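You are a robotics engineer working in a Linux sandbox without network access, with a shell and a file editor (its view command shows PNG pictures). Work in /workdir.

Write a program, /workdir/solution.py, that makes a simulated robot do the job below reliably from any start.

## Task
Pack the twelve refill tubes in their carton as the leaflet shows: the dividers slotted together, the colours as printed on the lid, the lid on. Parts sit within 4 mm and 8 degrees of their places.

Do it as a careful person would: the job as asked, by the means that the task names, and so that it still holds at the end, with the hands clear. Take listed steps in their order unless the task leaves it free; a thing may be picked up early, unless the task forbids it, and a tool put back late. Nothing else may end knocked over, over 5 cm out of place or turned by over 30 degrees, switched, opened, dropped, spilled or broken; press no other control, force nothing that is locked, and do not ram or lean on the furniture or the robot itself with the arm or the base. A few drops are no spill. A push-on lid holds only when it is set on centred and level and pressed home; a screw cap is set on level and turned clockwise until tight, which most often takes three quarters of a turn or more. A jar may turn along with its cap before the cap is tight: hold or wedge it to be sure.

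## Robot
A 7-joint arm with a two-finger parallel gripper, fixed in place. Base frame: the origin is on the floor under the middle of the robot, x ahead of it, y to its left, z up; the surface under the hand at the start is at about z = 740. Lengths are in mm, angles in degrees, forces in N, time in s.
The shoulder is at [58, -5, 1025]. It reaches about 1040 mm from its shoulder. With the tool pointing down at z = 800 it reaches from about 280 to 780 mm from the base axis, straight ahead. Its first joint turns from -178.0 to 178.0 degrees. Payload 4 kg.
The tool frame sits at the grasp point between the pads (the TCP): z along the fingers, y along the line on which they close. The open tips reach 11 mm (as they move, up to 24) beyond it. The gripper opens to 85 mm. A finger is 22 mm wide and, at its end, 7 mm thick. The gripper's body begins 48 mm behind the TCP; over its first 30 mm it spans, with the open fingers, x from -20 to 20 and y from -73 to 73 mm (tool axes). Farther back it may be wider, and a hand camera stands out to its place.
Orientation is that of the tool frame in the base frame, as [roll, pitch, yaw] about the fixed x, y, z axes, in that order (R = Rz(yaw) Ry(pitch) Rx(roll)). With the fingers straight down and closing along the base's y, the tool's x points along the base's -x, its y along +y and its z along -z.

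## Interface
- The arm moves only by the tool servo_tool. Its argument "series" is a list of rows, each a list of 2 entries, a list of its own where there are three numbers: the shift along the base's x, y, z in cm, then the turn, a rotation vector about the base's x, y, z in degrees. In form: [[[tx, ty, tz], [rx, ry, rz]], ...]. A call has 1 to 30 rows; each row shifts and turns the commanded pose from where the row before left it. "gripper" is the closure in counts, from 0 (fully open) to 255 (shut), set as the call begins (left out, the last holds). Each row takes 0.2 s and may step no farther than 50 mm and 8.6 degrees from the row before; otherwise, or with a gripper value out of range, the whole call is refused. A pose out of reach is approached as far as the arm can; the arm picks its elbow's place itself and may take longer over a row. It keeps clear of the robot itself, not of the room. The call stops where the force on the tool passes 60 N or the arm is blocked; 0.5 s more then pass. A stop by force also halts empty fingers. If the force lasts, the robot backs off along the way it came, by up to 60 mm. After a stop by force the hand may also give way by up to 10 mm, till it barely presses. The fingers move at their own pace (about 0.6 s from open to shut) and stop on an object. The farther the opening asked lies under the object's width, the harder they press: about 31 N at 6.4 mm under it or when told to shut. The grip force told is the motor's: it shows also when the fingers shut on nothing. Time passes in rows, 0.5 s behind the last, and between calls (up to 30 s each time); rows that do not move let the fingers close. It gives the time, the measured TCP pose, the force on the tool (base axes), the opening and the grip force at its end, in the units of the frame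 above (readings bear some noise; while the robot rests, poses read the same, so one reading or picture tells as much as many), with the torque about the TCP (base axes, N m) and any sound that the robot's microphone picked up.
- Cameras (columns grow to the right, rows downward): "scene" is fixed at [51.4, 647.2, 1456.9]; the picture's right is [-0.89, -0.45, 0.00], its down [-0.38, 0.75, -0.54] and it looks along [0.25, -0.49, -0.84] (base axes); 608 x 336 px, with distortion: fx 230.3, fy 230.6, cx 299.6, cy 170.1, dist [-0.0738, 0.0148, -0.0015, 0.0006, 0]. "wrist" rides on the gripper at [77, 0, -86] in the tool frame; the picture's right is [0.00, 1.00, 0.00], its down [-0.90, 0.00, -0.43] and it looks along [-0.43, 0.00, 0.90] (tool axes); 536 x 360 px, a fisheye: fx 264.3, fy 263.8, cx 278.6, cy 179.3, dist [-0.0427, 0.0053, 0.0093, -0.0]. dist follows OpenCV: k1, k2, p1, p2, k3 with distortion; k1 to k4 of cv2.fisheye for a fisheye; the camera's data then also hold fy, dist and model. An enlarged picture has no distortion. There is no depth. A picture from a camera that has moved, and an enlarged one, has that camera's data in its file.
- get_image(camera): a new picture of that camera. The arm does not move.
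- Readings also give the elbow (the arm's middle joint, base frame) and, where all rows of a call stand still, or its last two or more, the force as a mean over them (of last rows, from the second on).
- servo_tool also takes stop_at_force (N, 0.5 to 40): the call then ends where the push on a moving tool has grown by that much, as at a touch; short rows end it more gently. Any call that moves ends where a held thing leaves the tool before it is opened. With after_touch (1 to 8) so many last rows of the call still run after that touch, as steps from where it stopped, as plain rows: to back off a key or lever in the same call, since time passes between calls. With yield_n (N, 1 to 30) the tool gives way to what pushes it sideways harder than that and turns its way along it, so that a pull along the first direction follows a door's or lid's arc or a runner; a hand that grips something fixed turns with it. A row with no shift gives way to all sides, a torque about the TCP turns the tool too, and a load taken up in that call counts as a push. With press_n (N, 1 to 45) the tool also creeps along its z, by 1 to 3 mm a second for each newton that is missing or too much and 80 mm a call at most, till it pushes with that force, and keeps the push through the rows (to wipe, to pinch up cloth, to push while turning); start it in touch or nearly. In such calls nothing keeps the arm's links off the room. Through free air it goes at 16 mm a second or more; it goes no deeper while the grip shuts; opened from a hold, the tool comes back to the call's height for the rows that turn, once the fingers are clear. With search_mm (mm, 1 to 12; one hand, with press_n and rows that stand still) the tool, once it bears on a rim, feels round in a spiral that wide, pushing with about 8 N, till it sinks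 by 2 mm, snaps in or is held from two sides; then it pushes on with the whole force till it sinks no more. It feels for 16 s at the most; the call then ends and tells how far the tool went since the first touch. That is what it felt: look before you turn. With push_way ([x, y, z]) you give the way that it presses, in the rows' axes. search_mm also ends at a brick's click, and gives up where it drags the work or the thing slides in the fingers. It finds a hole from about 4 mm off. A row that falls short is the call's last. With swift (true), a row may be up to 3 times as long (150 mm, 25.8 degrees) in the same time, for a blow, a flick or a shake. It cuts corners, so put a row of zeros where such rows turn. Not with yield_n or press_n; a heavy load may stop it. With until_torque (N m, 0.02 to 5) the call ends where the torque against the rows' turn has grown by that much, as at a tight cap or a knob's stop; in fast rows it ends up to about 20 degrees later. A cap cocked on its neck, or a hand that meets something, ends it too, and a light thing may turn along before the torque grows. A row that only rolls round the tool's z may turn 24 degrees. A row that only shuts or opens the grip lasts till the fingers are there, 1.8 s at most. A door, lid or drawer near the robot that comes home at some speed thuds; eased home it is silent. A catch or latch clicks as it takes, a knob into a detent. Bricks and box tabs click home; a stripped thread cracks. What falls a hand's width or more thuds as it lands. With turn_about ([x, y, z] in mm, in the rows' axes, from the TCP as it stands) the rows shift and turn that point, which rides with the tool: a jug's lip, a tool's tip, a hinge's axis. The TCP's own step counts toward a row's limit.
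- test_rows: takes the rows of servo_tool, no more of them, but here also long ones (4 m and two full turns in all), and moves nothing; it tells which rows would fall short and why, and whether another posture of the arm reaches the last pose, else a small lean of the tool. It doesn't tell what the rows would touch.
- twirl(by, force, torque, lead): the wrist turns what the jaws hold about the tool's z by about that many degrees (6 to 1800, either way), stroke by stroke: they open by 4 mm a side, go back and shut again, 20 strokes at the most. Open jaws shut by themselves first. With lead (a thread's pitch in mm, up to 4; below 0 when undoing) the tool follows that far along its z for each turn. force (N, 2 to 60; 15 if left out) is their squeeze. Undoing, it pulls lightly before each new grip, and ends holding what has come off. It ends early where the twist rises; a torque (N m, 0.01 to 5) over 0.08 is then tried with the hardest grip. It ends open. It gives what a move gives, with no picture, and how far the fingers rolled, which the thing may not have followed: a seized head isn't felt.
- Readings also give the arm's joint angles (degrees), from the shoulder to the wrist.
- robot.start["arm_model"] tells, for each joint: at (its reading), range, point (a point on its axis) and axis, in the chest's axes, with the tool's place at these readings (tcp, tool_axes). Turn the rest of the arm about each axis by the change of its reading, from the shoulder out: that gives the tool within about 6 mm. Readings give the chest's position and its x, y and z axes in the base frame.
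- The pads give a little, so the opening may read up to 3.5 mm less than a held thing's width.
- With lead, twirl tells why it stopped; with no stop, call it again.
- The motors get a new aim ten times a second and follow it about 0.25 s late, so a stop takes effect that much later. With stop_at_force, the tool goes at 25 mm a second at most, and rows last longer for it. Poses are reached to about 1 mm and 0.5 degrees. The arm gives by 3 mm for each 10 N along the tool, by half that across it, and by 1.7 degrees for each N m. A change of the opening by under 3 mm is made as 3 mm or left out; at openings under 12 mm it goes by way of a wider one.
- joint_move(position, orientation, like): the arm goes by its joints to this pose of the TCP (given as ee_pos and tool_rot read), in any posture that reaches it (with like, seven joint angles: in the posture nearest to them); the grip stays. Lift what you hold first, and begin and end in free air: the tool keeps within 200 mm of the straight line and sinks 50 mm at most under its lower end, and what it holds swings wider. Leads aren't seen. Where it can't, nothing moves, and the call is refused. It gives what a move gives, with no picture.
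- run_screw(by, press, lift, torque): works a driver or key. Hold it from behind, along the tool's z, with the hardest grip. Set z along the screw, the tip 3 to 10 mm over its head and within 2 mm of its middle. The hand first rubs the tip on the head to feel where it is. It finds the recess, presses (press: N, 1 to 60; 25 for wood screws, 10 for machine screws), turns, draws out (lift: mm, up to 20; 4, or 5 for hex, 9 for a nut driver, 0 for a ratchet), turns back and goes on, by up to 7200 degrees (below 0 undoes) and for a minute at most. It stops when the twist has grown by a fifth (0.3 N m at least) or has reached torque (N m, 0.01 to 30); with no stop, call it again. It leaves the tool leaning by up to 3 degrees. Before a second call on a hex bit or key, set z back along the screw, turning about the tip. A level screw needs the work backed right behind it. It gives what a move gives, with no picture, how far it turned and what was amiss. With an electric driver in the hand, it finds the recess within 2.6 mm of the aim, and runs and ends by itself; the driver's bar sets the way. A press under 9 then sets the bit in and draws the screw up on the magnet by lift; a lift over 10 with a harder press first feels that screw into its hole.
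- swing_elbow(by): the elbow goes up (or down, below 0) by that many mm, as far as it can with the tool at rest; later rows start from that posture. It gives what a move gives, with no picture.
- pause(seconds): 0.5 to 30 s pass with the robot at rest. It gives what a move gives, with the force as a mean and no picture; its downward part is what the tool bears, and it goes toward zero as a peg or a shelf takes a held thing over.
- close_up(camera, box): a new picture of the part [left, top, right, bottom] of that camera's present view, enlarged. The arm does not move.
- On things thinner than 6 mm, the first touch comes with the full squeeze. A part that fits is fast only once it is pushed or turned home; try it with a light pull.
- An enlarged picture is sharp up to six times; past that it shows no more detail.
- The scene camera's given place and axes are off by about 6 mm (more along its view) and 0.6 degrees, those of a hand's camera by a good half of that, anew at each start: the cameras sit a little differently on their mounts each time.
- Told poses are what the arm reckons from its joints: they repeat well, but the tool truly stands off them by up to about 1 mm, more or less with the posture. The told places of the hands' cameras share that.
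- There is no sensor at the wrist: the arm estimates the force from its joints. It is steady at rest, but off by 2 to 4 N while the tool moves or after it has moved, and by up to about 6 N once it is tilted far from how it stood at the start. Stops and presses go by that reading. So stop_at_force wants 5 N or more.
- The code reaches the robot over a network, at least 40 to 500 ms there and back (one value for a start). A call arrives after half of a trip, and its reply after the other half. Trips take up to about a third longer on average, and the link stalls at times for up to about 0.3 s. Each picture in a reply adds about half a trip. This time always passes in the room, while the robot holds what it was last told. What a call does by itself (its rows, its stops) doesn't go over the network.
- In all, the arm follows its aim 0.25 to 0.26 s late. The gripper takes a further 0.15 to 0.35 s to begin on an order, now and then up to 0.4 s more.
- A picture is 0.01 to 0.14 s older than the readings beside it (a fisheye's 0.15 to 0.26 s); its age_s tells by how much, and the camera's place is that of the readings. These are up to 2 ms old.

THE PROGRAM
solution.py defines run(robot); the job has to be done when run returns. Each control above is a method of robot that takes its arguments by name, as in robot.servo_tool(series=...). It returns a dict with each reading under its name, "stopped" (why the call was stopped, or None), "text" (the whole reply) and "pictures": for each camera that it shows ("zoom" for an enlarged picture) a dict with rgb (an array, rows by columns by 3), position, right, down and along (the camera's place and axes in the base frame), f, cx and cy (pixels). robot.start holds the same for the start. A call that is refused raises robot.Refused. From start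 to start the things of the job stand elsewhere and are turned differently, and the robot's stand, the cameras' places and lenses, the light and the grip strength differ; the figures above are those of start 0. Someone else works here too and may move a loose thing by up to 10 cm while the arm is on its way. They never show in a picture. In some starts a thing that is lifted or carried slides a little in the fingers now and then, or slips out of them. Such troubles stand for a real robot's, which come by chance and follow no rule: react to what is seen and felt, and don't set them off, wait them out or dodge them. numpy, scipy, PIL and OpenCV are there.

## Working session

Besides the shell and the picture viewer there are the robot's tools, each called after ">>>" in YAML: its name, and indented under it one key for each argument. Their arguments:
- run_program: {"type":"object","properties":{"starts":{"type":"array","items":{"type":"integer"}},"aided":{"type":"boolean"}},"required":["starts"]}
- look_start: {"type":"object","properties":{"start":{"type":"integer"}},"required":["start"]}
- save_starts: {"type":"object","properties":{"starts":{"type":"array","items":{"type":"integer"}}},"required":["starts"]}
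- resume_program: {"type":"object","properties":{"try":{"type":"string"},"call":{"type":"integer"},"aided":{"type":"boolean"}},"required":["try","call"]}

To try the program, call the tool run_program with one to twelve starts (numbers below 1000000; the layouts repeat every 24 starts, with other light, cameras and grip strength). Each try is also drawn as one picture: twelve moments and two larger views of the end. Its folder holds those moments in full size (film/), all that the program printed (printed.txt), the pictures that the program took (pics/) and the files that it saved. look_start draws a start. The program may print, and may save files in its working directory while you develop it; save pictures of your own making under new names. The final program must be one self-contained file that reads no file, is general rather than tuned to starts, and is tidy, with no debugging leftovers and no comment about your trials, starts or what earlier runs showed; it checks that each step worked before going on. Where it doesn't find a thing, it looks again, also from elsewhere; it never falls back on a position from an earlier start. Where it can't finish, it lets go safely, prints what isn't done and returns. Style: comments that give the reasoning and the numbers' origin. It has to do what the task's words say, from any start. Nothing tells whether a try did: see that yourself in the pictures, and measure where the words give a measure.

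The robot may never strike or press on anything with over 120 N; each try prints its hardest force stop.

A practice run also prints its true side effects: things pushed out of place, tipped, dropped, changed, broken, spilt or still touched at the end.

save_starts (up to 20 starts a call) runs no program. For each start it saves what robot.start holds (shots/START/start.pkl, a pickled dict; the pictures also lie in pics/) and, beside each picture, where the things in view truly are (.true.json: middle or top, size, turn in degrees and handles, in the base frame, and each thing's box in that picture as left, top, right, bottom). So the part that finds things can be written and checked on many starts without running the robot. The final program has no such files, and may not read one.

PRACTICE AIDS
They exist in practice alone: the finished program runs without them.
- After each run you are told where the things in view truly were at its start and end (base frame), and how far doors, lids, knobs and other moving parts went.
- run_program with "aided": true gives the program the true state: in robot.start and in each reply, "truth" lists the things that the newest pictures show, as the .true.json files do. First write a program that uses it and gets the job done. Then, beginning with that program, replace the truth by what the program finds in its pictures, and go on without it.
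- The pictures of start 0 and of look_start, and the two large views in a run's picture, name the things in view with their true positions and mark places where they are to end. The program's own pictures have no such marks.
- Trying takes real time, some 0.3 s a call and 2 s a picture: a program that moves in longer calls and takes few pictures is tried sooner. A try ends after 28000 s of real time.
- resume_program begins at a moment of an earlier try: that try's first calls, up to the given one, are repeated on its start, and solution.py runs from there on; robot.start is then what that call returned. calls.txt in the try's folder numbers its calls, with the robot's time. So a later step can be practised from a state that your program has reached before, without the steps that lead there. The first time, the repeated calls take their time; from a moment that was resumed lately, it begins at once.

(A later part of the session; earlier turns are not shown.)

```bash
cd /workdir; cat src/k_job.py
```

```text
# ---------------------------------------------------------------- the job

class Trouble(Exception):
    """A step went wrong in a way that looking and trying again may mend."""


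class Impasse(Exception):
    """Nothing is left to try."""


def apart(a, b):
    """How far two poses differ, with a degree counted as 2 mm, as at a long part's end."""
    return float(np.linalg.norm(a.p - b.p) + 2 * np.linalg.norm(turn_of(a.R @ b.R.T)))


class Packer:
    # Overviews as (radius from the shoulder, azimuth from the carton): a near and a far ring, then the fringe.
    OVERVIEWS = ((430, 0), (430, 40), (540, 35), (540, 0), (540, -35), (430, -40))
    FRINGE = ((470, -20), (470, 20), (470, -65), (470, 60), (620, -35), (620, 30), (380, -75), (380, 70))

    def __init__(self, robot):
        self.robot, self.arm = robot, Arm(robot)
        self.reach = self.arm.reach
        self.bench = Bench(self.reach)
        self.mount, self.mat = np.zeros(6), None

    # ---- moving

    def holds(self, grip):
        """The pads give, and a tube that hangs by its cap's edge reads thinner still."""
        return max(grip.width - 7, 1.2) < self.arm.opening < grip.width + 5

    def load(self):
        """Where the held part is taken to be."""
        return self.arm.tool * self.bench.grip.inverse()

    def check_hold(self):
        """The fingers close up on a part that slips out, and the move ends there."""
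        bench, part = self.bench, self.bench.held
        if part and not self.holds(bench.grip):
            part.pose, part.lost = self.load(), True
            bench.held = bench.grip = None
            raise Trouble(f"the {part.name} slipped out of the fingers")

    def travel(self, goal, exactly=True):
        """Up, across and down to the goal; for a look, wherever the arm gets to will do."""
        bench, arm = self.bench, self.arm
        for attempt in range(3):
            if attempt == 2 or arm.flipped:
                self.untangle()
            start, end = (bench.lifted(tool, arm.opening) for tool in (arm.tool, goal))
            poses = bench.way_across(arm, start, end)
            if start.p[2] > arm.tool.p[2] + 1:
                poses = arm.way(arm.tool, start, 20.0, arc=False) + poses
            if end.p[2] > goal.p[2] + 1:
                poses += arm.way(end, goal, arc=False)
            arrived = arm.follow(poses)
            self.check_hold()
            arm.raise_elbow()
            if arrived or attempt and not exactly:
                return
        raise Trouble("the arm did not get through: " + str(arm.last["stopped"] or "out of reach"))

    def untangle(self):
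        """Brings the joints back to the posture that Reach reckons with. A joint move strays by up to 200 mm
        and sinks by up to 50, so it begins near the robot and 60 mm over the leaflet's top."""
        arm, (radius, azimuth) = self.arm, self.reach.polar(self.arm.tool.p)
        LOG('UNTANGLE')
        self.rise()
        arm.straight(Pose(self.reach.point(min(radius, 540), azimuth, self.bench.table + 325), arm.tool.R))
        if arm.tool.p[2] > self.bench.table + 300:
            outlook = self.bench.outlook(540, np.clip(azimuth, -70, 70))
            arm.follow(arm.way(arm.tool, outlook))
            arm.unwind(outlook)
        self.check_hold()

    def feel(self, *goals, force=8):
        """Lines up over the first goal and feels its way through them at 20 mm/s; gives how far short it ended.
        8 N is clear of the 4 N by which the force reading strays."""
        arm = self.arm
        arm.straight(Pose((*goals[0].p[:2], arm.tool.p[2]), goals[0].R))
        self.check_hold()
        legs = zip((arm.tool,) + goals, goals)
        arm.follow([pose for start, end in legs for pose in arm.way(start, end, 4.0, arc=False)], stop_at_force=force)
        self.check_hold()
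        return float(np.linalg.norm(arm.tool.p - goals[-1].p))

    def rise(self, back=UP):
        """Backs off 20 mm, then goes up to where it passes over everything."""
        arm = self.arm
        clear = arm.tool.shifted(20 * back)
        arm.follow(arm.way(arm.tool, clear, 10.0, arc=False)
                   + arm.way(clear, self.bench.lifted(clear, arm.opening), 15.0, arc=False))
        self.check_hold()

    def let_go(self, pose):
        """Opens just enough, and leaves the part to be looked at in the pose it was meant to have."""
        bench, part, grip = self.bench, self.bench.held, self.bench.grip
        self.arm.grip(grip.release)
        bench.held = bench.grip = None
        part.pose, part.known = pose, False
        self.rise(part.approach(pose, grip))

    # ---- looking

    def look(self):
        picture = self.robot.get_image(camera="wrist")["pictures"]["wrist"]
        sight = Sight(picture, self.arm.tool, self.arm.opening, self.mat).remount(self.mount)
        self.mat = sight.mat
        return sight

    def past_load(self, sight):
        part = self.bench.held
        return sight.without([self.load()(1.05 * box_corners(*part.body[0]))]) if part else sight

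    def overview(self, radius, azimuth):
        self.travel(self.bench.outlook(radius, azimuth), exactly=False)
        return self.past_load(self.look())

    def look_round(self, point):
        """Three close sights of a point, from its left, its front and its right."""
        radius, azimuth = self.reach.polar(point)
        sights = []
        for yaw, lean, back in ((-80, 0, 30), (0, 20, 50), (80, 0, 30)):
            spot = self.reach.point(np.clip(radius, 410, 640) - back, azimuth, self.bench.table + 185)
            self.travel(Pose(spot, hand_axes(azimuth + yaw, lean, azimuth)), exactly=False)
            sights.append(self.look())
        return sights

    def watch_tubes(self, sights, point):
        """Brings the loose tubes round a point up to date, for they may have been moved into the way."""
        plan = Plan(point, 130)
        for colour in COLOURS:
            for tube in self.bench.loose(colour)[:1]:
                tube.search(sights, plan)

    def find(self, thing):
        """Looks from over the thing's last place, then from ever farther overviews, till it is seen. A part
        that is not found as it should stand is taken to have fallen, and the round is made once more."""
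        bench = self.bench
        azimuth = self.reach.polar(bench.carton.pose.p)[1]
        spots = [(radius, azimuth + by) for radius, by in self.FRINGE + self.OVERVIEWS]
        if thing.pose:
            radius, toward = self.reach.polar(thing.pose.p)
            spots.sort(key=lambda spot: np.linalg.norm(self.reach.point(spot[0] + 90, spot[1], 0) - thing.pose.p))
            spots[:0] = [(min(radius - 60, 620), toward + by) for by in (-7, 7)]
        for _ in range(2):
            sights = []
            for radius, toward in spots:
                sights.append(self.overview(radius, toward))
                if thing.lost and len(sights) < 2:
                    continue
                thing.search(sights[-4:], Plan(self.reach.point(radius + 130, toward, 0), 450, 2.5))
                if thing.lost:
                    thing.search_fallen(sights[-3:], self.look_round)
                if thing.known:
                    return
            thing.lost = isinstance(thing, Part)
        raise Impasse(f"the {thing.name} was not found")

    def work_azimuth(self):
        """Which way the red and blue things on the mat lie in the scene camera's picture."""
        scene = Sight(self.robot.start["pictures"]["scene"])
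        on_mat = cv2.blur(scene.fields["mat"], (25, 25)) > 0.3
        rows, columns = np.nonzero(on_mat & (np.maximum(scene.fields["red"], scene.fields["blue"]) > 0.7))
        polar = map(self.reach.polar, scene.on_level(np.column_stack([columns, rows]), TABLE + TUBE_HEIGHT / 2))
        near = [azimuth for radius, azimuth in polar if 300 < radius < 950 and abs(azimuth) < 110]
        return float(np.percentile(near, 75) if len(near) > 20 else self.reach.polar(self.arm.tool.p)[1])

    def survey(self):
        """Finds the carton, calibrates the camera on it, and finds everything round it."""
        bench, carton = self.bench, self.bench.carton
        sights = []
        for azimuth in self.work_azimuth() + np.array([0, 35, -35, 70, -70, 105, -105]):
            sights.append(self.overview(470, azimuth))
            carton.search(sights, Plan(self.reach.point(600, azimuth, 0), 450, 2.5))
            if carton.known:
                break
        else:
            raise Impasse("the carton was not found")
        azimuth = self.reach.polar(carton.pose.p)[1]
        sights += [self.overview(radius, azimuth + by) for radius, by in self.OVERVIEWS]
        middle = self.reach.point(600, azimuth, 0)
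        bench.leaflet.search(sights, Plan(middle, 500, 4.0))
        sights += self.look_round(carton.pose.p)
        self.mount, carton.pose = calibrate(sights, carton.pose)
        bench.table = carton.pose.p[2]
        sights = [sight.remount(self.mount) for sight in sights]
        LOG('mount', self.mount, carton.pose, fit(sights, carton_outline, carton.pose)[1:])
        plan = Plan(middle, 600, 2.5)
        bench.note_bare_mat(sights, plan)
        for thing in [bench.lid, *bench.racks] + bench.tubes[::4]:
            thing.search(sights, plan)
        LOG('unknown', [part.name for part in bench.parts if not part.known])
        if not bench.lid.known:
            self.find(bench.lid)

    # ---- taking and putting

    def choose(self, parts, place):
        """A part and a grip for it, and whether it can go straight to the place or has to be set down on the way.
        Where none can be taken, one is slid to where that may go better."""
        bench = self.bench
        # Far parts are held askew, which the carton's middle leaves more room for than its ends.
        order = 1 if abs(place.p[0]) > 2.2 * PITCH else -1
        known = sorted((part for part in parts if part.known), key=lambda part: order * self.reach.polar(part.pose.p)[0])
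        strays = [part for part in known if not part.is_ready() or bench.carton.covers(part.pose.p)]
        for group in (strays, known):
            for part in group:
                grip = part.is_ready() and bench.plan(part, part.pose, [bench.carton.pose * place], part.drop)
                if grip:
                    return part, grip, True
            for part in group:
                for targets, drop in bench.rests(part):
                    grip = bench.plan(part, part.pose, targets, drop)
                    if grip:
                        return part, grip, False
        for part in known:
            if (part is bench.lid or not stands(part.pose)) and any(self.slide(part, shift) for shift in bench.ways_out(part)):
                part.known, part.lost = False, not part.is_ready()
                raise Trouble(f"the {part.name} could not be taken where it lay")
        raise Impasse(f"there is no way to take the {parts[0].name}")

    def slide(self, part, shift):
        """Drags a part along with the shut fingertips resting on it; False if the hand has no way there."""
        bench, arm = self.bench, self.arm
        touch, stroke = bench.best_touch(part, shift)
        LOG('SLIDE', part.name, shift, stroke, touch, touch and lean_and_yaw(touch.R))
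        if not touch:
            return False
        arm.grip(0)
        self.travel(bench.raised(touch, 0))
        if self.feel(touch.shifted(UP)) < 4:
            start = arm.tool.p
            arm.follow([arm.tool] * 4, press_n=7, push_way=[0, 0, -1])
            # The press and the friction each put the arm up to 2 mm off, which the next stroke makes up for.
            for _ in range(4):
                rest = (start + stroke - arm.tool.p) * (1, 1, 0)
                if np.linalg.norm(rest) < 0.7 or np.linalg.norm(arm.last["contact_force"]) > 20:
                    break
                arm.straight(arm.tool.shifted(rest), step=4.0, press_n=7, push_way=[0, 0, -1])
            part.pose = part.pose.shifted((arm.tool.p - start) * (1, 1, 0))
        self.rise()
        return True

    def take(self, part, grip):
        """Looks at the part from above and again between the fingers, and closes them."""
        bench, arm = self.bench, self.arm
        if abs(arm.opening - grip.spread) > 2:
            arm.grip(grip.spread)
        self.travel(bench.way_in(part, part.pose, grip)[0])
        sights, expected = [self.look()], part.pose
        self.watch_tubes(sights, expected.p)
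        if part.is_ready():
            part.note(part.confirm(sights, part.pose))
        if not part.known or apart(part.pose, expected) > 10:
            part.lost = isinstance(part, Tube) and not part.known
            raise Trouble(f"the {part.name} was not where it had been seen")
        _, near, tool = bench.way_in(part, part.pose, grip)
        if bench.room(tool, grip.spread, bench.around(part)) < -0.5:
            raise Trouble(f"something stood too near the {part.name}")
        # Fingertips that are meant to touch the table aim 2.5 mm lower, to be sure that they do.
        lower = 2.5 if lowest(hand_boxes(grip.width), tool) < bench.table + 1 else 0.0
        if self.feel(near, tool.shifted(-UP * lower)) > 3 + lower or part.has_left(self.look()):
            fault = f"the {part.name} was not between the fingers"
        else:
            arm.grip(0)
            if self.holds(grip):
                bench.held, bench.grip, part.known = part, part.settled(grip.at(part.pose.inverse() * arm.tool)), False
                return
            fault = f"the fingers closed to {arm.opening:.0f} mm on the {part.name}"
            arm.grip(grip.spread)
        part.known, part.lost = False, not part.is_ready()
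        self.rise(part.approach(part.pose, grip))
        raise Trouble(fault)

    def aim(self, part, place):
        """Brings the held part near its place, and looks at both. Gives the pose that it is to have, and how
        far short of that the fingers have to let go."""
        bench, carton = self.bench, self.bench.carton
        for _ in range(4):
            if not carton.known:
                self.find(carton)
            _, target, height = bench.best_put(part, bench.grip, [carton.pose * place], part.drop)
            if not target:
                raise Trouble(f"there is no way to put the {part.name} in as it is held")
            sights, expected, grip = [], carton.pose, bench.grip
            for _ in range(3):
                self.travel(bench.viewpoint(sights) if sights else bench.raised(target * grip, grip.width, part, grip))
                sight = self.look()
                LOG('HELD', self.robot.n, part.name, self.load())
                seen = part.in_hand(sight, self.load())
                if seen:
                    LOG('in hand', self.load().local(seen.p), turn_of(self.load().R.T @ seen.R))
                    bench.grip = grip.at(seen.inverse() * self.arm.tool)
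                sights.append(self.past_load(sight))
                carton.note(carton.confirm(sights, expected))
                if carton.known:
                    break
            if carton.known and apart(carton.pose, expected) < 8 and apart(bench.grip, grip) < 8:
                return carton.pose * expected.inverse() * target, height
        raise Trouble("the carton was not where it had been seen")

    def put(self, part, place):
        """Lowers the part into its place, lets go if it got there, and looks where it is."""
        bench, arm, carton = self.bench, self.arm, self.bench.carton
        target, height = self.aim(part, place)
        grip, goal = bench.grip, target * bench.grip
        # Aiming 1.5 mm low makes sure that a part which can reach the floor does.
        self.feel(goal.shifted(UP * (height or -1.5)))
        left = arm.tool.p[2] - goal.p[2]
        LOG('left', part.name, height, left)
        arrived = left < part.leeway
        if arrived and part is bench.lid:
            # Pressed home with 25 N, under which the arm gives 7.5 mm; if it goes all the way, nothing is under it.
            arrived = not arm.straight(goal.shifted(-UP * 14), step=2.0, stop_at_force=25)
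            self.check_hold()
        elif arrived:
            arrived = not carton.has_left(self.past_load(self.look()))
        if not arrived:
            carton.known = False
            self.rise()
            raise Trouble(f"the {part.name} missed its place, {left:.0f} mm short of home")
        self.let_go(target)
        if isinstance(part, Divider) and left > 3:
            self.tamp(target, grip)
        part.note(part.confirm([self.look()], target, FREE if part is bench.lid else None))
        part.lost = not part.known
        LOG('placed', part.known and (carton.pose * place).local(part.pose.p))

    def tamp(self, pose, grip):
        """Follows a divider that was let go early down with one of the shut fingertips."""
        self.arm.grip(0)
        left = self.feel(pose * Grip(grip.shifted((0, 3.5, 0)), 0, 0, 0).down_to(-2), force=15)
        LOG('tamped', left)
        self.rise()

    def set_down(self):
        """Puts the held part on the best of its resting places, else where it was taken."""
        bench, part, grip = self.bench, self.bench.held, self.bench.grip
        options = (bench.best_put(part, grip, targets, drop) for targets, drop in bench.rests(part))
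        _, target, height = next((option for option in options if option[1]), (0, part.pose, 0.0))
        LOG('SET DOWN', part.name, target, height)
        self.travel(bench.raised(target * grip, grip.width, part, grip))
        self.watch_tubes([self.past_load(self.look())], target.p)
        if isinstance(part, Tube) and clearance(part.body, target, bench.obstacles()) < 0:
            raise Trouble(f"the spot for the {part.name} was taken")
        left = self.feel((target * grip).shifted(UP * (height or -1.5)))
        LOG('left', left)
        self.let_go(target)
        part.note(part.confirm([self.look()], target) if stands(target) else None)
        part.lost = not part.known

    def install(self, parts, place):
        """Brings one of these parts to the place; after a mishap it takes stock and goes on from there."""
        bench = self.bench
        if bench.packed_at(place):
            return
        parts = [part for part in parts if not part.packed]
        for _ in range(12):
            try:
                if bench.held:
                    self.set_down()
                if not bench.carton.known or any(part.lost for part in parts if part is not bench.lid):
                    self.find(bench.carton)
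                for part in parts:
                    if not part.known and (part.pose or not any(other.known for other in parts)):
                        self.find(part)
                    if part.sits(place):
                        part.packed, part.place = True, place
                        return
                part, grip, direct = self.choose(parts, place)
                LOG('TAKE', part.name, part.pose, direct)
                self.take(part, grip)
                self.rise()
                if direct:
                    self.put(part, place)
            except Trouble as trouble:
                print("Again:", trouble)
        raise Impasse(f"a {parts[0].name} would not go in")

    def inspect(self):
        """Looks at all tubes before the lid hides them, and gives those that stand off the middle of their cells.
        2.5 mm leaves 1.5 of the task's 4 to the camera's error."""
        bench, carton = self.bench, self.bench.carton
        sights = self.look_round(carton.pose.p)
        carton.note(carton.confirm(sights, carton.pose))
        if not carton.known:
            self.find(carton)
            sights = self.look_round(carton.pose.p)
        for tube in bench.tubes:
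            tube.note(tube.confirm(sights, tube.now()))
            tube.packed = tube.sits(tube.place)
        LOG('inspect', [np.round(tube.off(tube.place)[:2], 1).tolist() if tube.known else None for tube in bench.tubes])
        return [tube for tube in bench.tubes if tube.packed and np.linalg.norm(tube.off(tube.place)) > 2.5]

    def pack(self):
        """In the leaflet's order: short dividers, long divider, back row, front row, lid."""
        bench = self.bench
        self.survey()
        for parts in (bench.dividers[:-1], bench.dividers[-1:]):
            for place in parts[0].places:
                self.install(parts, place)
        away = bench.carton.pose.R[:, 1] @ (bench.carton.pose.p - self.reach.shoulder)
        cells = sorted(zip(Tube.places, bench.lid.colours), key=lambda cell: -away * cell[0].p[1])
        for rounds_left in (3, 2, 1, 0):
            for place, colour in cells:
                self.install(bench.loose(colour), place)
            askew = self.inspect()
            if not rounds_left or not askew and not bench.loose():
                break
            for tube in askew:
                self.slide(tube, (tube.now().p - tube.pose.p) * (1, 1, 0))
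        if bench.loose():
            raise Impasse("the tubes would not stay in their cells")
        for tube in askew:
            print(f"Not done: a {tube.name} stays {np.linalg.norm(tube.off(tube.place)):.1f} mm off the middle of its cell")
        self.install([bench.lid], Lid.places[0])

    def withdraw(self):
        """Sets down what is still held and takes the hand well clear."""
        if self.bench.held:
            self.set_down()
        self.rise()
        self.arm.straight(self.arm.tool.shifted(UP * 40))


def run(robot):
    packer = Packer(robot)
    for step in (packer.pack, packer.withdraw):
        try:
            step()
        except (Trouble, Impasse, robot.Refused) as reason:
            print("Stopped:", reason)
    left = [part.name for part in packer.bench.parts if not part.packed]
    print("Not packed: " + ", ".join(left) if left else "Packed.")
```

```bash
cd /workdir; cat src/i_parts.py
```

```text
# ---------------------------------------------------------------- grips

SLIDES = (0, 11, 22, 33)    # first guesses at how far a part has slid down the 37 mm long pads


class Grip(Pose):
    """The tool's pose in a part's frame, with the openings at which it holds, comes near and lets go."""

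    def __init__(self, pose, width, spread, release):
        super().__init__(pose.p, pose.R)
        self.width, self.spread, self.release = width, spread, release

    def at(self, pose):
        return Grip(pose, self.width, self.spread, self.release)

    def down_to(self, z):
        """Sunk till the hand's lowest corner is at this height of the part."""
        low = min(lowest(hand_boxes(opening), self) for opening in (self.width, self.spread))
        return self.at(self.shifted(UP * (z - low)))


def pinch(at, openings, lean, across=0.0, beyond=0.0):
    """A grip from above that closes along the part's y, with the fingertips `beyond` a point. The hand
    leans by `lean` about that line, and then by `across` about the part's length."""
    axes = turn((across, 0, 0)) @ hand_axes(0, lean)
    return Grip(Pose(at + axes[:, 2] * (beyond - tip_reach(openings[0])), axes), *openings)


# ---------------------------------------------------------------- the things, as the job knows them

def rectangle(half_length, half_width, z, step=4.0):
    corners = [(-half_length, -half_width, z), (half_length, -half_width, z),
               (half_length, half_width, z), (-half_length, half_width, z)]
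    return np.vstack([line(corners[i - 1], corners[i], step) for i in range(4)])


def spun(pose, angle):
    return pose.nudged([0, 0, 0, 0, 0, angle])


def stands(pose):
    return pose.tilt < 10


def levelled(pose, axis):
    """Turned the short way till one of its axes is upright."""
    own = pose.R[:, axis] * np.sign(pose.R[2, axis])
    return Pose(pose.p, turn(unit(np.cross(own, UP)) * angle_between(own, UP)) @ pose.R)


class Thing:
    """`pose` is where it was last seen and `known` whether it is taken to be there still. In its own
    frame, `shape` is points on it and `body` a box round it."""
    pose = None
    known = packed = lost = False

    def __init__(self, bench):
        self.bench = bench

    def free(self, pose):
        return FLAT

    def match(self, sights, guess, free=None):
        """Fits it in the three nearest sights; gives what `fit` gives."""
        sights = sorted((s for s in sights if s.sees(guess(self.shape[::5])).mean() > 0.1),
                        key=lambda s: np.linalg.norm(s.pose.p - guess.p))[:3] or sights[:1]
        # The first search spans 5 mm to each side, which is less than the way to any like edge.
        span = np.clip(5 * sights[0].focal[0] / np.linalg.norm(sights[0].pose.p - guess.p), 4, 10)
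        pose, agree, visible = fit(sights, self.outline, guess, free or self.free(guess), (span, 4, 2))
        LOG('  fit', self.name, guess.local(pose.p), turn_of(guess.R.T @ pose.R), agree, visible, self.plausible(agree, visible))
        return pose, agree, visible

    def confirm(self, sights, guess, free=None):
        """The pose fitted from a guess; None if the sights do not bear it out."""
        pose, agree, visible = self.match(sights, guess, free)
        return pose if self.plausible(agree, visible) else None

    def has_left(self, sight):
        """Whether a picture from close by, which may show little of it, speaks against its pose."""
        pose, agree, visible = self.match([sight], self.pose)
        if self.plausible(agree, visible):
            return np.linalg.norm(pose.p - self.pose.p) > 4
        return visible.sum() >= 15 and agree.sum() < 0.35 * visible.sum()

    def note(self, pose):
        """Takes a new pose, the same way round as before, or None for 'not there'."""
        self.known = pose is not None
        if pose:
            self.pose = spun(pose, 180) if self.pose and pose.R[:, 0] @ self.pose.R[:, 0] < 0 else pose
            self.lost = False

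    def now(self):
        return self.bench.carton.pose * self.place if self.packed else self.pose

    def corners(self, pose=None):
        return (pose or self.now())(box_corners(*self.body[0]))

    def covers(self, point):
        return self.pose is not None and bool((np.abs(self.pose.local(point)) < self.body[0, 1])[:2].all())


class Carton(Thing):
    name = "carton"
    outline = staticmethod(carton_outline)
    body = np.array([[CARTON * (-1, -1, 0), CARTON]])
    shape = np.vstack([rectangle(RIM[0] + d, RIM[1] + d, CARTON[2], 3) for d in (-1, 1.5)]
                      + [rectangle(*RIM, z, 6) for z in (58, 45, 30, 15)]
                      + [line((-130, v, FLOOR + DIVIDER_HEIGHT), (130, v, FLOOR + DIVIDER_HEIGHT)) for v in (-43, 43)])

    @staticmethod
    def plausible(agree, visible):
        """A side and an end fix it; a rim in front of a lit wall may not show."""
        sharp = agree >= np.maximum(7, 0.5 * visible)
        return agree.sum() >= max(25, 0.55 * visible.sum()) and sharp[:2].any() and sharp[2:].any()

    def search(self, sights, plan):
        guess, score = search_carton(sights, plan, self.bench.table)
        LOG('search carton', guess, score)
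        self.note(self.confirm(sights, guess) if score > 0.15 else None)


class Leaflet(Thing):
    shape = (sheet_of(LEAFLET[0] + 5, LEAFLET[1] / 2, 0, 12) + (0, LEAFLET[1] / 2, 0)) @ turn((90 - LEAFLET[2], 0, 0)).T
    body = np.array([[shape.min(0), shape.max(0)]])

    def search(self, sights, plan):
        bench = self.bench
        pose, score = search_leaflet(sights, plan, bench.table, bench.reach.polar(bench.carton.pose.p)[1])
        LOG('search leaflet', pose, score)
        self.note(pose if score > 0.5 else None)


class Rack(Thing):
    """Its frame is level with the tops of its dividers; it is found by them."""

    def __init__(self, bench, half_length, half_width):
        super().__init__(bench)
        self.body = np.array([[(-half_length, -half_width, -RACKED), (half_length, half_width, RACK_HEIGHT - RACKED)]])
        self.shape = np.vstack([sheet_of(half_length, half_width, RACK_HEIGHT - RACKED, 4),
                                rectangle(half_length, half_width, RACK_HEIGHT / 2 - RACKED)])

    def search(self, sights, plan):
        """Looks for all the dividers that are left in it at once, which tells them from any other line."""
        bench = self.bench
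        racked = [d for d in bench.dividers if d.rack is self and d.racked]
        half_length, slots = racked[0].half_length, np.array([d.slot for d in racked])
        others = [(thing.pose, thing.body[0, 1]) for thing in bench.dividers + [bench.carton, bench.lid]
                  if thing.known and not thing.packed and thing not in racked]
        yaws = np.arange(-90, 90, 200 / half_length) + (self.pose.yaw if self.pose else 0)
        guess, score = search_dividers(sights, plan, bench.table, half_length, slots - slots.mean(), yaws, others)
        LOG('search', racked[0].name, guess, score)
        for divider, slot in zip(racked, slots - slots.mean()):
            divider.note(divider.confirm(sights, guess.nudged([0, slot, 0, 0, 0, 0])) if score > 0.3 else None)


class Part(Thing):
    """A thing to be packed. `places` are where its kind goes, in the carton's frame, and `play` how far off
    it can be while in one. The fingers may be made to let go `drop` short of it, and a touch that comes
    earlier than `leeway` means that it has missed. `lying` is its orientation when it has fallen."""
    place = None
    look_from = 10.0

    def turns(self, pose):
        """The turns about its own z that leave it the same."""
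        return (0, 180)

    def settled(self, grip):
        """The grip as it is once the fingers have closed."""
        return grip

    def approach(self, pose, grip):
        """The way from which the hand comes for the last 30 mm."""
        return UP

    def is_ready(self):
        return stands(self.pose)

    def off(self, place):
        return np.abs((self.bench.carton.pose * place).local(self.pose.p))

    def sits(self, place):
        return self.known and self.pose.tilt < 3 and (self.off(place) < self.play).all()

    def top(self):
        """Where fingertips may rest on it to slide it along: over its middle."""
        low, high = self.body[0]
        return self.pose((low + high) / 2) + UP * np.min((high - low) / 2 / np.maximum(np.abs(self.pose.R[2]), 1e-6))

    def strokes(self, shift):
        """Ways to slide it, as (cost, the hand's axes, the stroke); the hand leans outward for more reach."""
        azimuth = self.bench.reach.polar(self.pose.p)[1]
        for yaw, lean in product(range(0, 360, 15), range(0, 61, 10)):
            yield 0.5 * lean, hand_axes(yaw, lean, azimuth), shift

    def in_hand(self, sight, believed):
        """Where it is in the fingers, if a picture tells that better than the way it was taken."""
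        return None

    def best_match(self, sight, guesses, free):
        return max((self.match([sight], guess, free) for guess in guesses), key=lambda match: match[1].sum())

    def search_fallen(self, sights, look_round):
        """Looks for it in the carton's free places, then in any pose, with all else left out of the pictures,
        and once more from close by."""
        bench = self.bench
        for place in self.places:
            if not self.known and not bench.packed_at(place):
                self.note(self.confirm(sights, bench.carton.pose * place))
        if self.known:
            return
        alike = [thing.corners() for thing in self.lookalikes() if thing is not self and (thing.known or thing.packed)]
        for close in (False, True):
            guess, score = hunt([sight.without(alike) for sight in sights], self.probes(), self.lying,
                                (bench.table, bench.table + CARTON[2] + 15))
            LOG('hunt', self.name, guess, guess.tilt, score)
            if score < 0.3:
                return
            if not close:
                sights = look_round(guess.p)
        pose = self.confirm(sights, guess, FREE)
        self.note(pose and self.at_rest(sights, pose))


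class Divider(Part):
    """`slot` is its offset across its rack."""
    FACES, EDGES = (DIVIDER_THICKNESS, 17.0, 12.0), (DIVIDER_HEIGHT, 49.0, 46.0)
    SHORT_PLACES = [Pose.flat(u, 0, FLOOR + DIVIDER_HEIGHT, 90) for u in PITCH * np.arange(-2, 3)]
    play = (20, 3, 3)           # the walls fix it lengthwise, and hide its ends
    drop, leeway = 22.0, 30.0   # on a groove's mouth it would stop 40 short
    lying = turn((90, 0, 0))

    def __init__(self, bench, rack, half_length, slot):
        super().__init__(bench)
        self.rack, self.half_length, self.slot = rack, half_length, slot
        self.body = np.array([[(-half_length, -1.5, -DIVIDER_HEIGHT), (half_length, 1.5, 0)]])
        self.shape = np.vstack([rectangle(half_length, 1.5, z) for z in np.linspace(0, -DIVIDER_HEIGHT, 6)])
        if half_length == SHORT:
            self.name, self.places = "short divider", self.SHORT_PLACES
            self.notches, self.holds = line((0, 0, -3), (0, 0, 3 - NOTCH), 2), (0, -20, 20)
        else:
            self.name, self.places, self.look_from = "long divider", [Pose(UP * (FLOOR + DIVIDER_HEIGHT))], 60.0
            self.notches = np.vstack([line((u, 0, 3 - DIVIDER_HEIGHT), (u, 0, -3 - NOTCH), 2) for u in PITCH * np.arange(-2, 3)])
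            self.holds = PITCH * np.array([-0.5, 0.5, -1.5, 1.5])

    def outline(self, sight, pose):
        """In the carton the walls hide the ends."""
        if not stands(pose):
            return face_outline(self.half_length, pose)
        return divider_outline(self.half_length)[:2 if self.bench.carton.covers(pose.p) else 4]

    @staticmethod
    def plausible(agree, visible):
        return agree[:2].sum() >= max(12, 0.6 * visible[:2].sum()) and (agree[2:].sum() >= 3 or visible[2:].sum() < 5)

    @property
    def racked(self):
        """Unless it has been taken out, or was seen elsewhere."""
        if self.packed or self.lost or self is self.bench.held:
            return False
        return not self.pose or stands(self.pose) and abs(self.pose.p[2] - self.bench.table - RACKED) < 3

    def note(self, pose):
        super().note(pose)
        if pose and self.racked:
            if self.rack.pose and self.pose.R[:, 0] @ self.rack.pose.R[:, 0] < 0:
                self.pose = spun(self.pose, 180)
            self.rack.note(self.pose.nudged([0, -self.slot, 0, 0, 0, 0]))

    def in_slot(self):
        return self.rack.pose.nudged([0, self.slot, 0, 0, 0, 0])

    def is_ready(self):
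        return self.racked or stands(self.pose) and self.bench.carton.covers(self.pose.p)

    def search(self, sights, plan):
        if self.racked:
            self.rack.search(sights, plan)
        else:
            self.note(self.confirm(sights, self.in_slot()))

    def lookalikes(self):
        return self.bench.dividers + [self.bench.lid, self.bench.leaflet]

    def probes(self):
        x, z = self.half_length, DIVIDER_HEIGHT / 2
        inside, outside = (rectangle(x + d, z + d, 0, x / 5)[:, [0, 2, 1]] - UP * z for d in (-3, 3))
        return [("face", inside, 1.0), ("face", outside, -0.8)]

    def at_rest(self, sights, pose):
        """Flat if it nearly is, and turned so that the notches are where they show."""
        if abs(pose.R[2, 1]) > np.cos(np.radians(4)):
            pose = levelled(pose, 1)
        return min(pose, pose.nudged([0, 0, -DIVIDER_HEIGHT, 0, 180, 0]), key=lambda way: sum(
            sample(s.fields["light"], s.project(way(self.notches))).sum() for s in sights if s.sees(pose(self.shape)).all()))

    def grips(self, pose):
        """By the faces, as deep as the rack allows, for it may slide; the long one over a cell, between two
        notches. One that leans is taken where it overhangs; one that lies, by its long edges, beside the notches."""
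        if stands(pose):
            for x, lean, across in product(self.holds, range(-40, 41, 8), range(-9, 10, 3)):
                grip = pinch((x, 0, 0), self.FACES, lean, across).down_to(RACK_HEIGHT - RACKED + 0.5)
                yield 0.2 * abs(lean) + 4 * abs(across) + 0.15 * abs(x), grip
            return
        ends = (13 - self.half_length, self.half_length - 13)
        for x, depth, lean, across in product((0,) + ends, (22, 14), (0, -25, 25), (0, -10, 10, -20, 20)):
            grip = pinch((x, 0, -depth), (DIVIDER_THICKNESS, 17.0 + abs(across) / 2, 12.0), lean, across)
            yield 0.2 * abs(lean) + 0.3 * abs(across) + 22 - depth, grip
        face = Pose((0, 0, -DIVIDER_HEIGHT / 2), turn((-90, 0, 0)))
        for x, yaw, across in product([x for x in (*self.holds, *ends) if x], (0, 180), (0, -15, 15)):
            grip = pinch((x, 0, 0), self.EDGES, 0, across, 1.5 + 20 * np.tan(np.radians(abs(across))))
            yield 0.5 * abs(across) + 4 * abs(x) / self.half_length, grip.at(spun(face, yaw) * grip)

    def settled(self, grip):
        """Held by the faces, it lines up with the pads, however they stood."""
        if grip.width > DIVIDER_THICKNESS:
            return grip
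        closing, normal = grip.R[:, 1] * np.sign(grip.R[1, 1]), np.array([0.0, 1.0, 0.0])
        axes = turn(unit(np.cross(closing, normal)) * angle_between(closing, normal)) @ grip.R
        tips = grip(UP * tip_reach(grip.width)) * (1, 0, 1)
        return grip.at(Pose(tips - axes[:, 2] * tip_reach(grip.width), axes))

    def approach(self, pose, grip):
        return pose.R[:, 2] if grip.width == DIVIDER_THICKNESS else -pose.R @ grip.R[:, 2]

    def rests(self):
        """Its slot; and, on the way there from lying flat, leaning at 45 degrees on a rack and past its corner."""
        slope, props = 45.0, []
        for rack, side, end in product(self.bench.racks, (0, 90, 180, 270), (-1, 1)):
            along, out = np.abs(rack.body[0, 1] @ turn((0, 0, side)))[:2]
            if rack.known and along > self.half_length / 2:
                x = end * max(along + 36 - self.half_length, 0)
                edge = spun(rack.pose, side).nudged([x, out, RACK_HEIGHT - RACKED, 90 - slope, 0, 0])
                props.append(edge.nudged([0, 1.5, DIVIDER_HEIGHT - RACK_HEIGHT / np.sin(np.radians(slope)), 0, 0, 0]))
        return [self.in_slot()], props


class Tube(Part):
    play = (9, 9, 3)
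    drop, leeway = 34.0, 36.0   # on the dividers it would stop 40 short
    lying = turn((0, 90, 0))
    body = np.array([[(-TUBE_RADIUS, -TUBE_RADIUS, -TUBE_HEIGHT / 2), (TUBE_RADIUS, TUBE_RADIUS, TUBE_HEIGHT / 2)]])
    shape = np.vstack([ring(TUBE_RADIUS, 32) + UP * z for z in (30, 18, 6, -6, -18, -30)] + [ring(8, 8) + UP * 30])
    places = [Pose((dot[0], np.sign(dot[1]) * ROW, FLOOR + TUBE_HEIGHT / 2)) for dot in lid_dots()]

    def __init__(self, bench, colour):
        super().__init__(bench)
        self.colour, self.name = colour, colour + " tube"

    def free(self, pose):
        return UPRIGHT if stands(pose) else FLAT

    def outline(self, sight, pose):
        """In a cell only the cap shows."""
        carton = self.bench.carton
        in_cell = stands(pose) and carton.covers(pose.p) and pose.p[2] < carton.pose.p[2] + TUBE_HEIGHT
        return tube_outline(self.colour, sight, pose)[:1 if in_cell else 3]

    @staticmethod
    def plausible(agree, visible):
        """Glare may hide the cap's edge, and another tube the foot."""
        if agree[1:].sum() >= max(20, 0.85 * visible[1:].sum()):
            return True
        return agree.sum() >= max(8, 0.5 * visible.sum()) and agree[0] >= 0.25 * visible[0]

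    def search(self, sights, plan):
        """Brings all loose tubes of this colour up to date, as far as the sights show the plan's square."""
        bench = self.bench
        tubes = [tube for tube in bench.loose(self.colour) if tube is not bench.held]
        # The lid's dots and a lying tube can look like a standing one.
        blinds = [bench.carton, bench.lid]
        lying = [tube.pose.p for tube in tubes if tube.known and not stands(tube.pose)]
        found = [self.confirm(sights, guess) for guess in search_tubes(sights, plan, bench.table, self.colour)
                 if not any(thing.known and thing.covers(guess.p) for thing in blinds)
                 and all(np.linalg.norm(guess.p - p) > 45 for p in lying)]
        found, unseen = [pose for pose in found if pose], []
        for tube in tubes:
            same = [pose for pose in found if tube.known and np.linalg.norm(pose.p - tube.pose.p) < 20]
            found = [pose for pose in found if pose not in same]
            if same:
                tube.note(same[0])
                continue
            if tube.known and plan.covers(tube.pose.p) and any(s.sees(tube.pose(tube.shape)).all() for s in sights):
                seen = tube.confirm(sights, tube.pose)
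                tube.note(seen)
                if seen:
                    continue
            unseen.append(tube)
        # A tube more than expected is one that was lost, or else one that came here from out of sight.
        for pose in found:
            if unseen:
                tube = min(unseen, key=lambda t: t.known * 1000 + (np.linalg.norm(t.pose.p - pose.p) if t.pose else 500))
                if tube.lost and not tube.surely_stands(sights, pose):
                    continue
                if not tube.known or np.linalg.norm(tube.pose.p - pose.p) < 130:
                    tube.note(pose)
                    unseen.remove(tube)

    def surely_stands(self, sights, pose):
        """One that fell may lean on something with its cap where a standing one's would be; its foot tells."""
        _, agree, visible = self.match(sights, pose)
        return agree[1:].sum() >= max(10, 0.7 * visible[1:].sum())

    def in_hand(self, sight, believed):
        """Only after a clear slide, and only if both cap and foot show: one alone leaves its distance open."""
        pose, agree, _ = self.best_match(sight, [believed.shifted(-UP * slide) for slide in SLIDES], SHIFT)
        return pose if agree[0] >= 4 and agree[1:2].sum() >= 8 and np.linalg.norm(pose.p - believed.p) > 7 else None

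    def note(self, pose):
        """How a standing one is turned does not matter."""
        super().note(Pose(pose.p) if pose and stands(pose) else pose)

    def lookalikes(self):
        return [tube for tube in self.bench.tubes if tube.colour == self.colour] + [self.bench.lid, self.bench.leaflet]

    def probes(self):
        """The pale base tells its foot from its cap."""
        coloured = np.vstack([ring(12, 6) + UP * z for z in (-19, -4, 11, 26)])
        return [(self.colour, coloured, 1.0), ("base", ring(9, 6) - UP * 27, 0.3)]

    def at_rest(self, sights, pose):
        """With its y level, so that the fingers close level too."""
        y = unit(np.cross(UP, pose.R[:, 2]) + 1e-6)
        return Pose(pose.p, np.column_stack([np.cross(y, pose.R[:, 2]), y, pose.R[:, 2]]))

    def turns(self, pose):
        return range(0, 360, 10) if stands(pose) else (0, 180)

    def grips(self, pose):
        """Deep, for it may slide by 23 mm; by the cap alone where there is no room for that. A lying one is
        taken with the hand leaning toward its cap, so that it can be stood up with a lean the other way."""
        width = 2 * TUBE_RADIUS
        if stands(pose):
            for depth, lean in product((28, 18, 11, 6), range(0, 51, 10)):
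                grip = pinch(UP * (TUBE_HEIGHT / 2 - depth), (width, 48.0 if depth > 11 else 37.0, 36.5), lean)
                yield 0.3 * lean + 28 - depth, grip
        else:
            for z, lean, spread in product((0, 12), range(-100, 101, 10), (48.0, 38.0)):
                yield 0.2 * abs(abs(lean) - 45) + 0.2 * z + 0.5 * (48 - spread), pinch(UP * z, (width, spread, 40.0), lean, 0, 6)

    def strokes(self, shift):
        """A standing one tips over unless the fingers bear on the trailing side of its cap. So their width lies
        along the stroke and leans by 3 degrees into it; any lean for reach goes across it."""
        if not stands(self.pose):
            yield from super().strokes(shift)
            return
        for aside, across, flip in product(range(-48, 49, 12), range(-15, 16, 3), (0, 180)):
            way = bearing(shift) + aside
            axes = turn(across * heading(way)) @ hand_axes(way + flip, 3, way)
            yield 0.5 * abs(aside) + abs(across), axes, heading(way) * (shift @ heading(way))

    def rests(self):
        """Standing on a free spot; and, on the way there, lying with the cap toward the robot."""
        spots = self.bench.free_spots(self)
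        return ([Pose(spot + UP * TUBE_HEIGHT / 2) for spot in spots],
                [Pose(spot + UP * TUBE_RADIUS, turn((0, 0, self.bench.reach.polar(spot)[1] + by)) @ self.lying)
                 for spot, by in product(spots, (180, 135, -135))])


class Lid(Part):
    name = "lid"
    play = (4, 4, 2.5)
    drop, leeway = 0.0, 14.0    # on the rim it would stop 24 short
    look_from = 25.0
    lying = np.eye(3)
    outline = staticmethod(lid_outline)
    body = np.array([[(-LID[0], -LID[1], -LID[2]), (LID[0], LID[1], 0)]])
    shape = np.vstack([sheet_of(*LID[:2], 0, 8), rectangle(*LID[:2], -14), sheet_of(*BAR[:2], BAR[2], 4)])
    places = [Pose(UP * (CARTON[2] + 2.5))]
    colours = home = None

    @staticmethod
    def plausible(agree, visible):
        """Shifted by one dot it would match as well, but for the dots at one end."""
        shown = np.flatnonzero(visible >= 8)
        return agree.sum() >= max(30, 0.6 * visible.sum()) and (agree[shown] < 0.25 * visible[shown]).sum() < 2

    def search(self, sights, plan):
        guess, score = search_lid(sights, plan, self.bench.table + LID[2], np.arange(0, 180, 4))
        LOG('search lid', guess, score)
        self.note(self.confirm(sights, guess) if score > 0.4 else None)
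        if self.known:
            self.home, self.colours = self.pose, self.colours or read_lid(sights, self.pose)
            self.known = self.colours is not None

    def is_ready(self):
        return True

    def top(self):
        """Beside the handle, on the robot's side."""
        return min(self.pose([(0, -42, 0), (0, 42, 0), (-90, 0, 0), (90, 0, 0)]), key=lambda p: self.bench.reach.polar(p)[0])

    def in_hand(self, sight, believed):
        """It may have slid, and its bar may have turned square with pads that leaned."""
        closing = believed.R.T @ sight.tool.R[:, 1]
        bar = Pose(UP * (BAR[2] - 5))
        square = believed * bar.nudged([0, 0, 0, np.degrees(np.arctan(closing[2] / closing[1])), 0, 0]) * bar.inverse()
        guesses = [pose.shifted(-UP * slide) for pose in (believed, square) for slide in SLIDES[:3]]
        pose, agree, visible = self.best_match(sight, guesses, FREE)
        return pose if self.plausible(agree, visible) else None

    def lookalikes(self):
        return [tube for tube in self.bench.loose() if tube.known] + [self.bench.leaflet]

    def probes(self):
        return [("dot", np.vstack([dot + ring(8, 3) for dot in lid_dots()]), 1.0),
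                ("white", np.vstack([dot + ring(21, 8)[1::4] for dot in lid_dots()]), 0.5)]

    def at_rest(self, sights, pose):
        return pose if pose.R[2, 2] > 0 else pose.nudged([0, 0, 0, 180, 0, 0])

    def turns(self, pose):
        """Either way round only if the print reads the same both ways."""
        return (0, 180) if self.colours == self.colours[::-1] else (0,)

    def grips(self, pose):
        """Across the handle's bar, with the tips 2 mm over the lid."""
        for x, yaw, lean, across in product((0, -20, 20), {0, 180} - set(self.turns(pose)[1:]), range(-40, 41, 10), range(-35, 36, 7)):
            grip = pinch((x, 0, 0), (2 * BAR[1], 34.0, 30.0), lean, across).down_to(2.0)
            # Leaning across, the pads are to be centred on the bar, not their tips.
            off = grip.p[1] + grip.R[1, 2] * (BAR[2] - 5 - grip.p[2]) / grip.R[2, 2]
            yield 0.2 * abs(lean) + 0.6 * abs(across) + 0.2 * abs(x), grip.at(Pose.flat(0, 0, 0, yaw) * grip.shifted((0, -off, 0)))

    def rests(self):
        return [self.home], []
```

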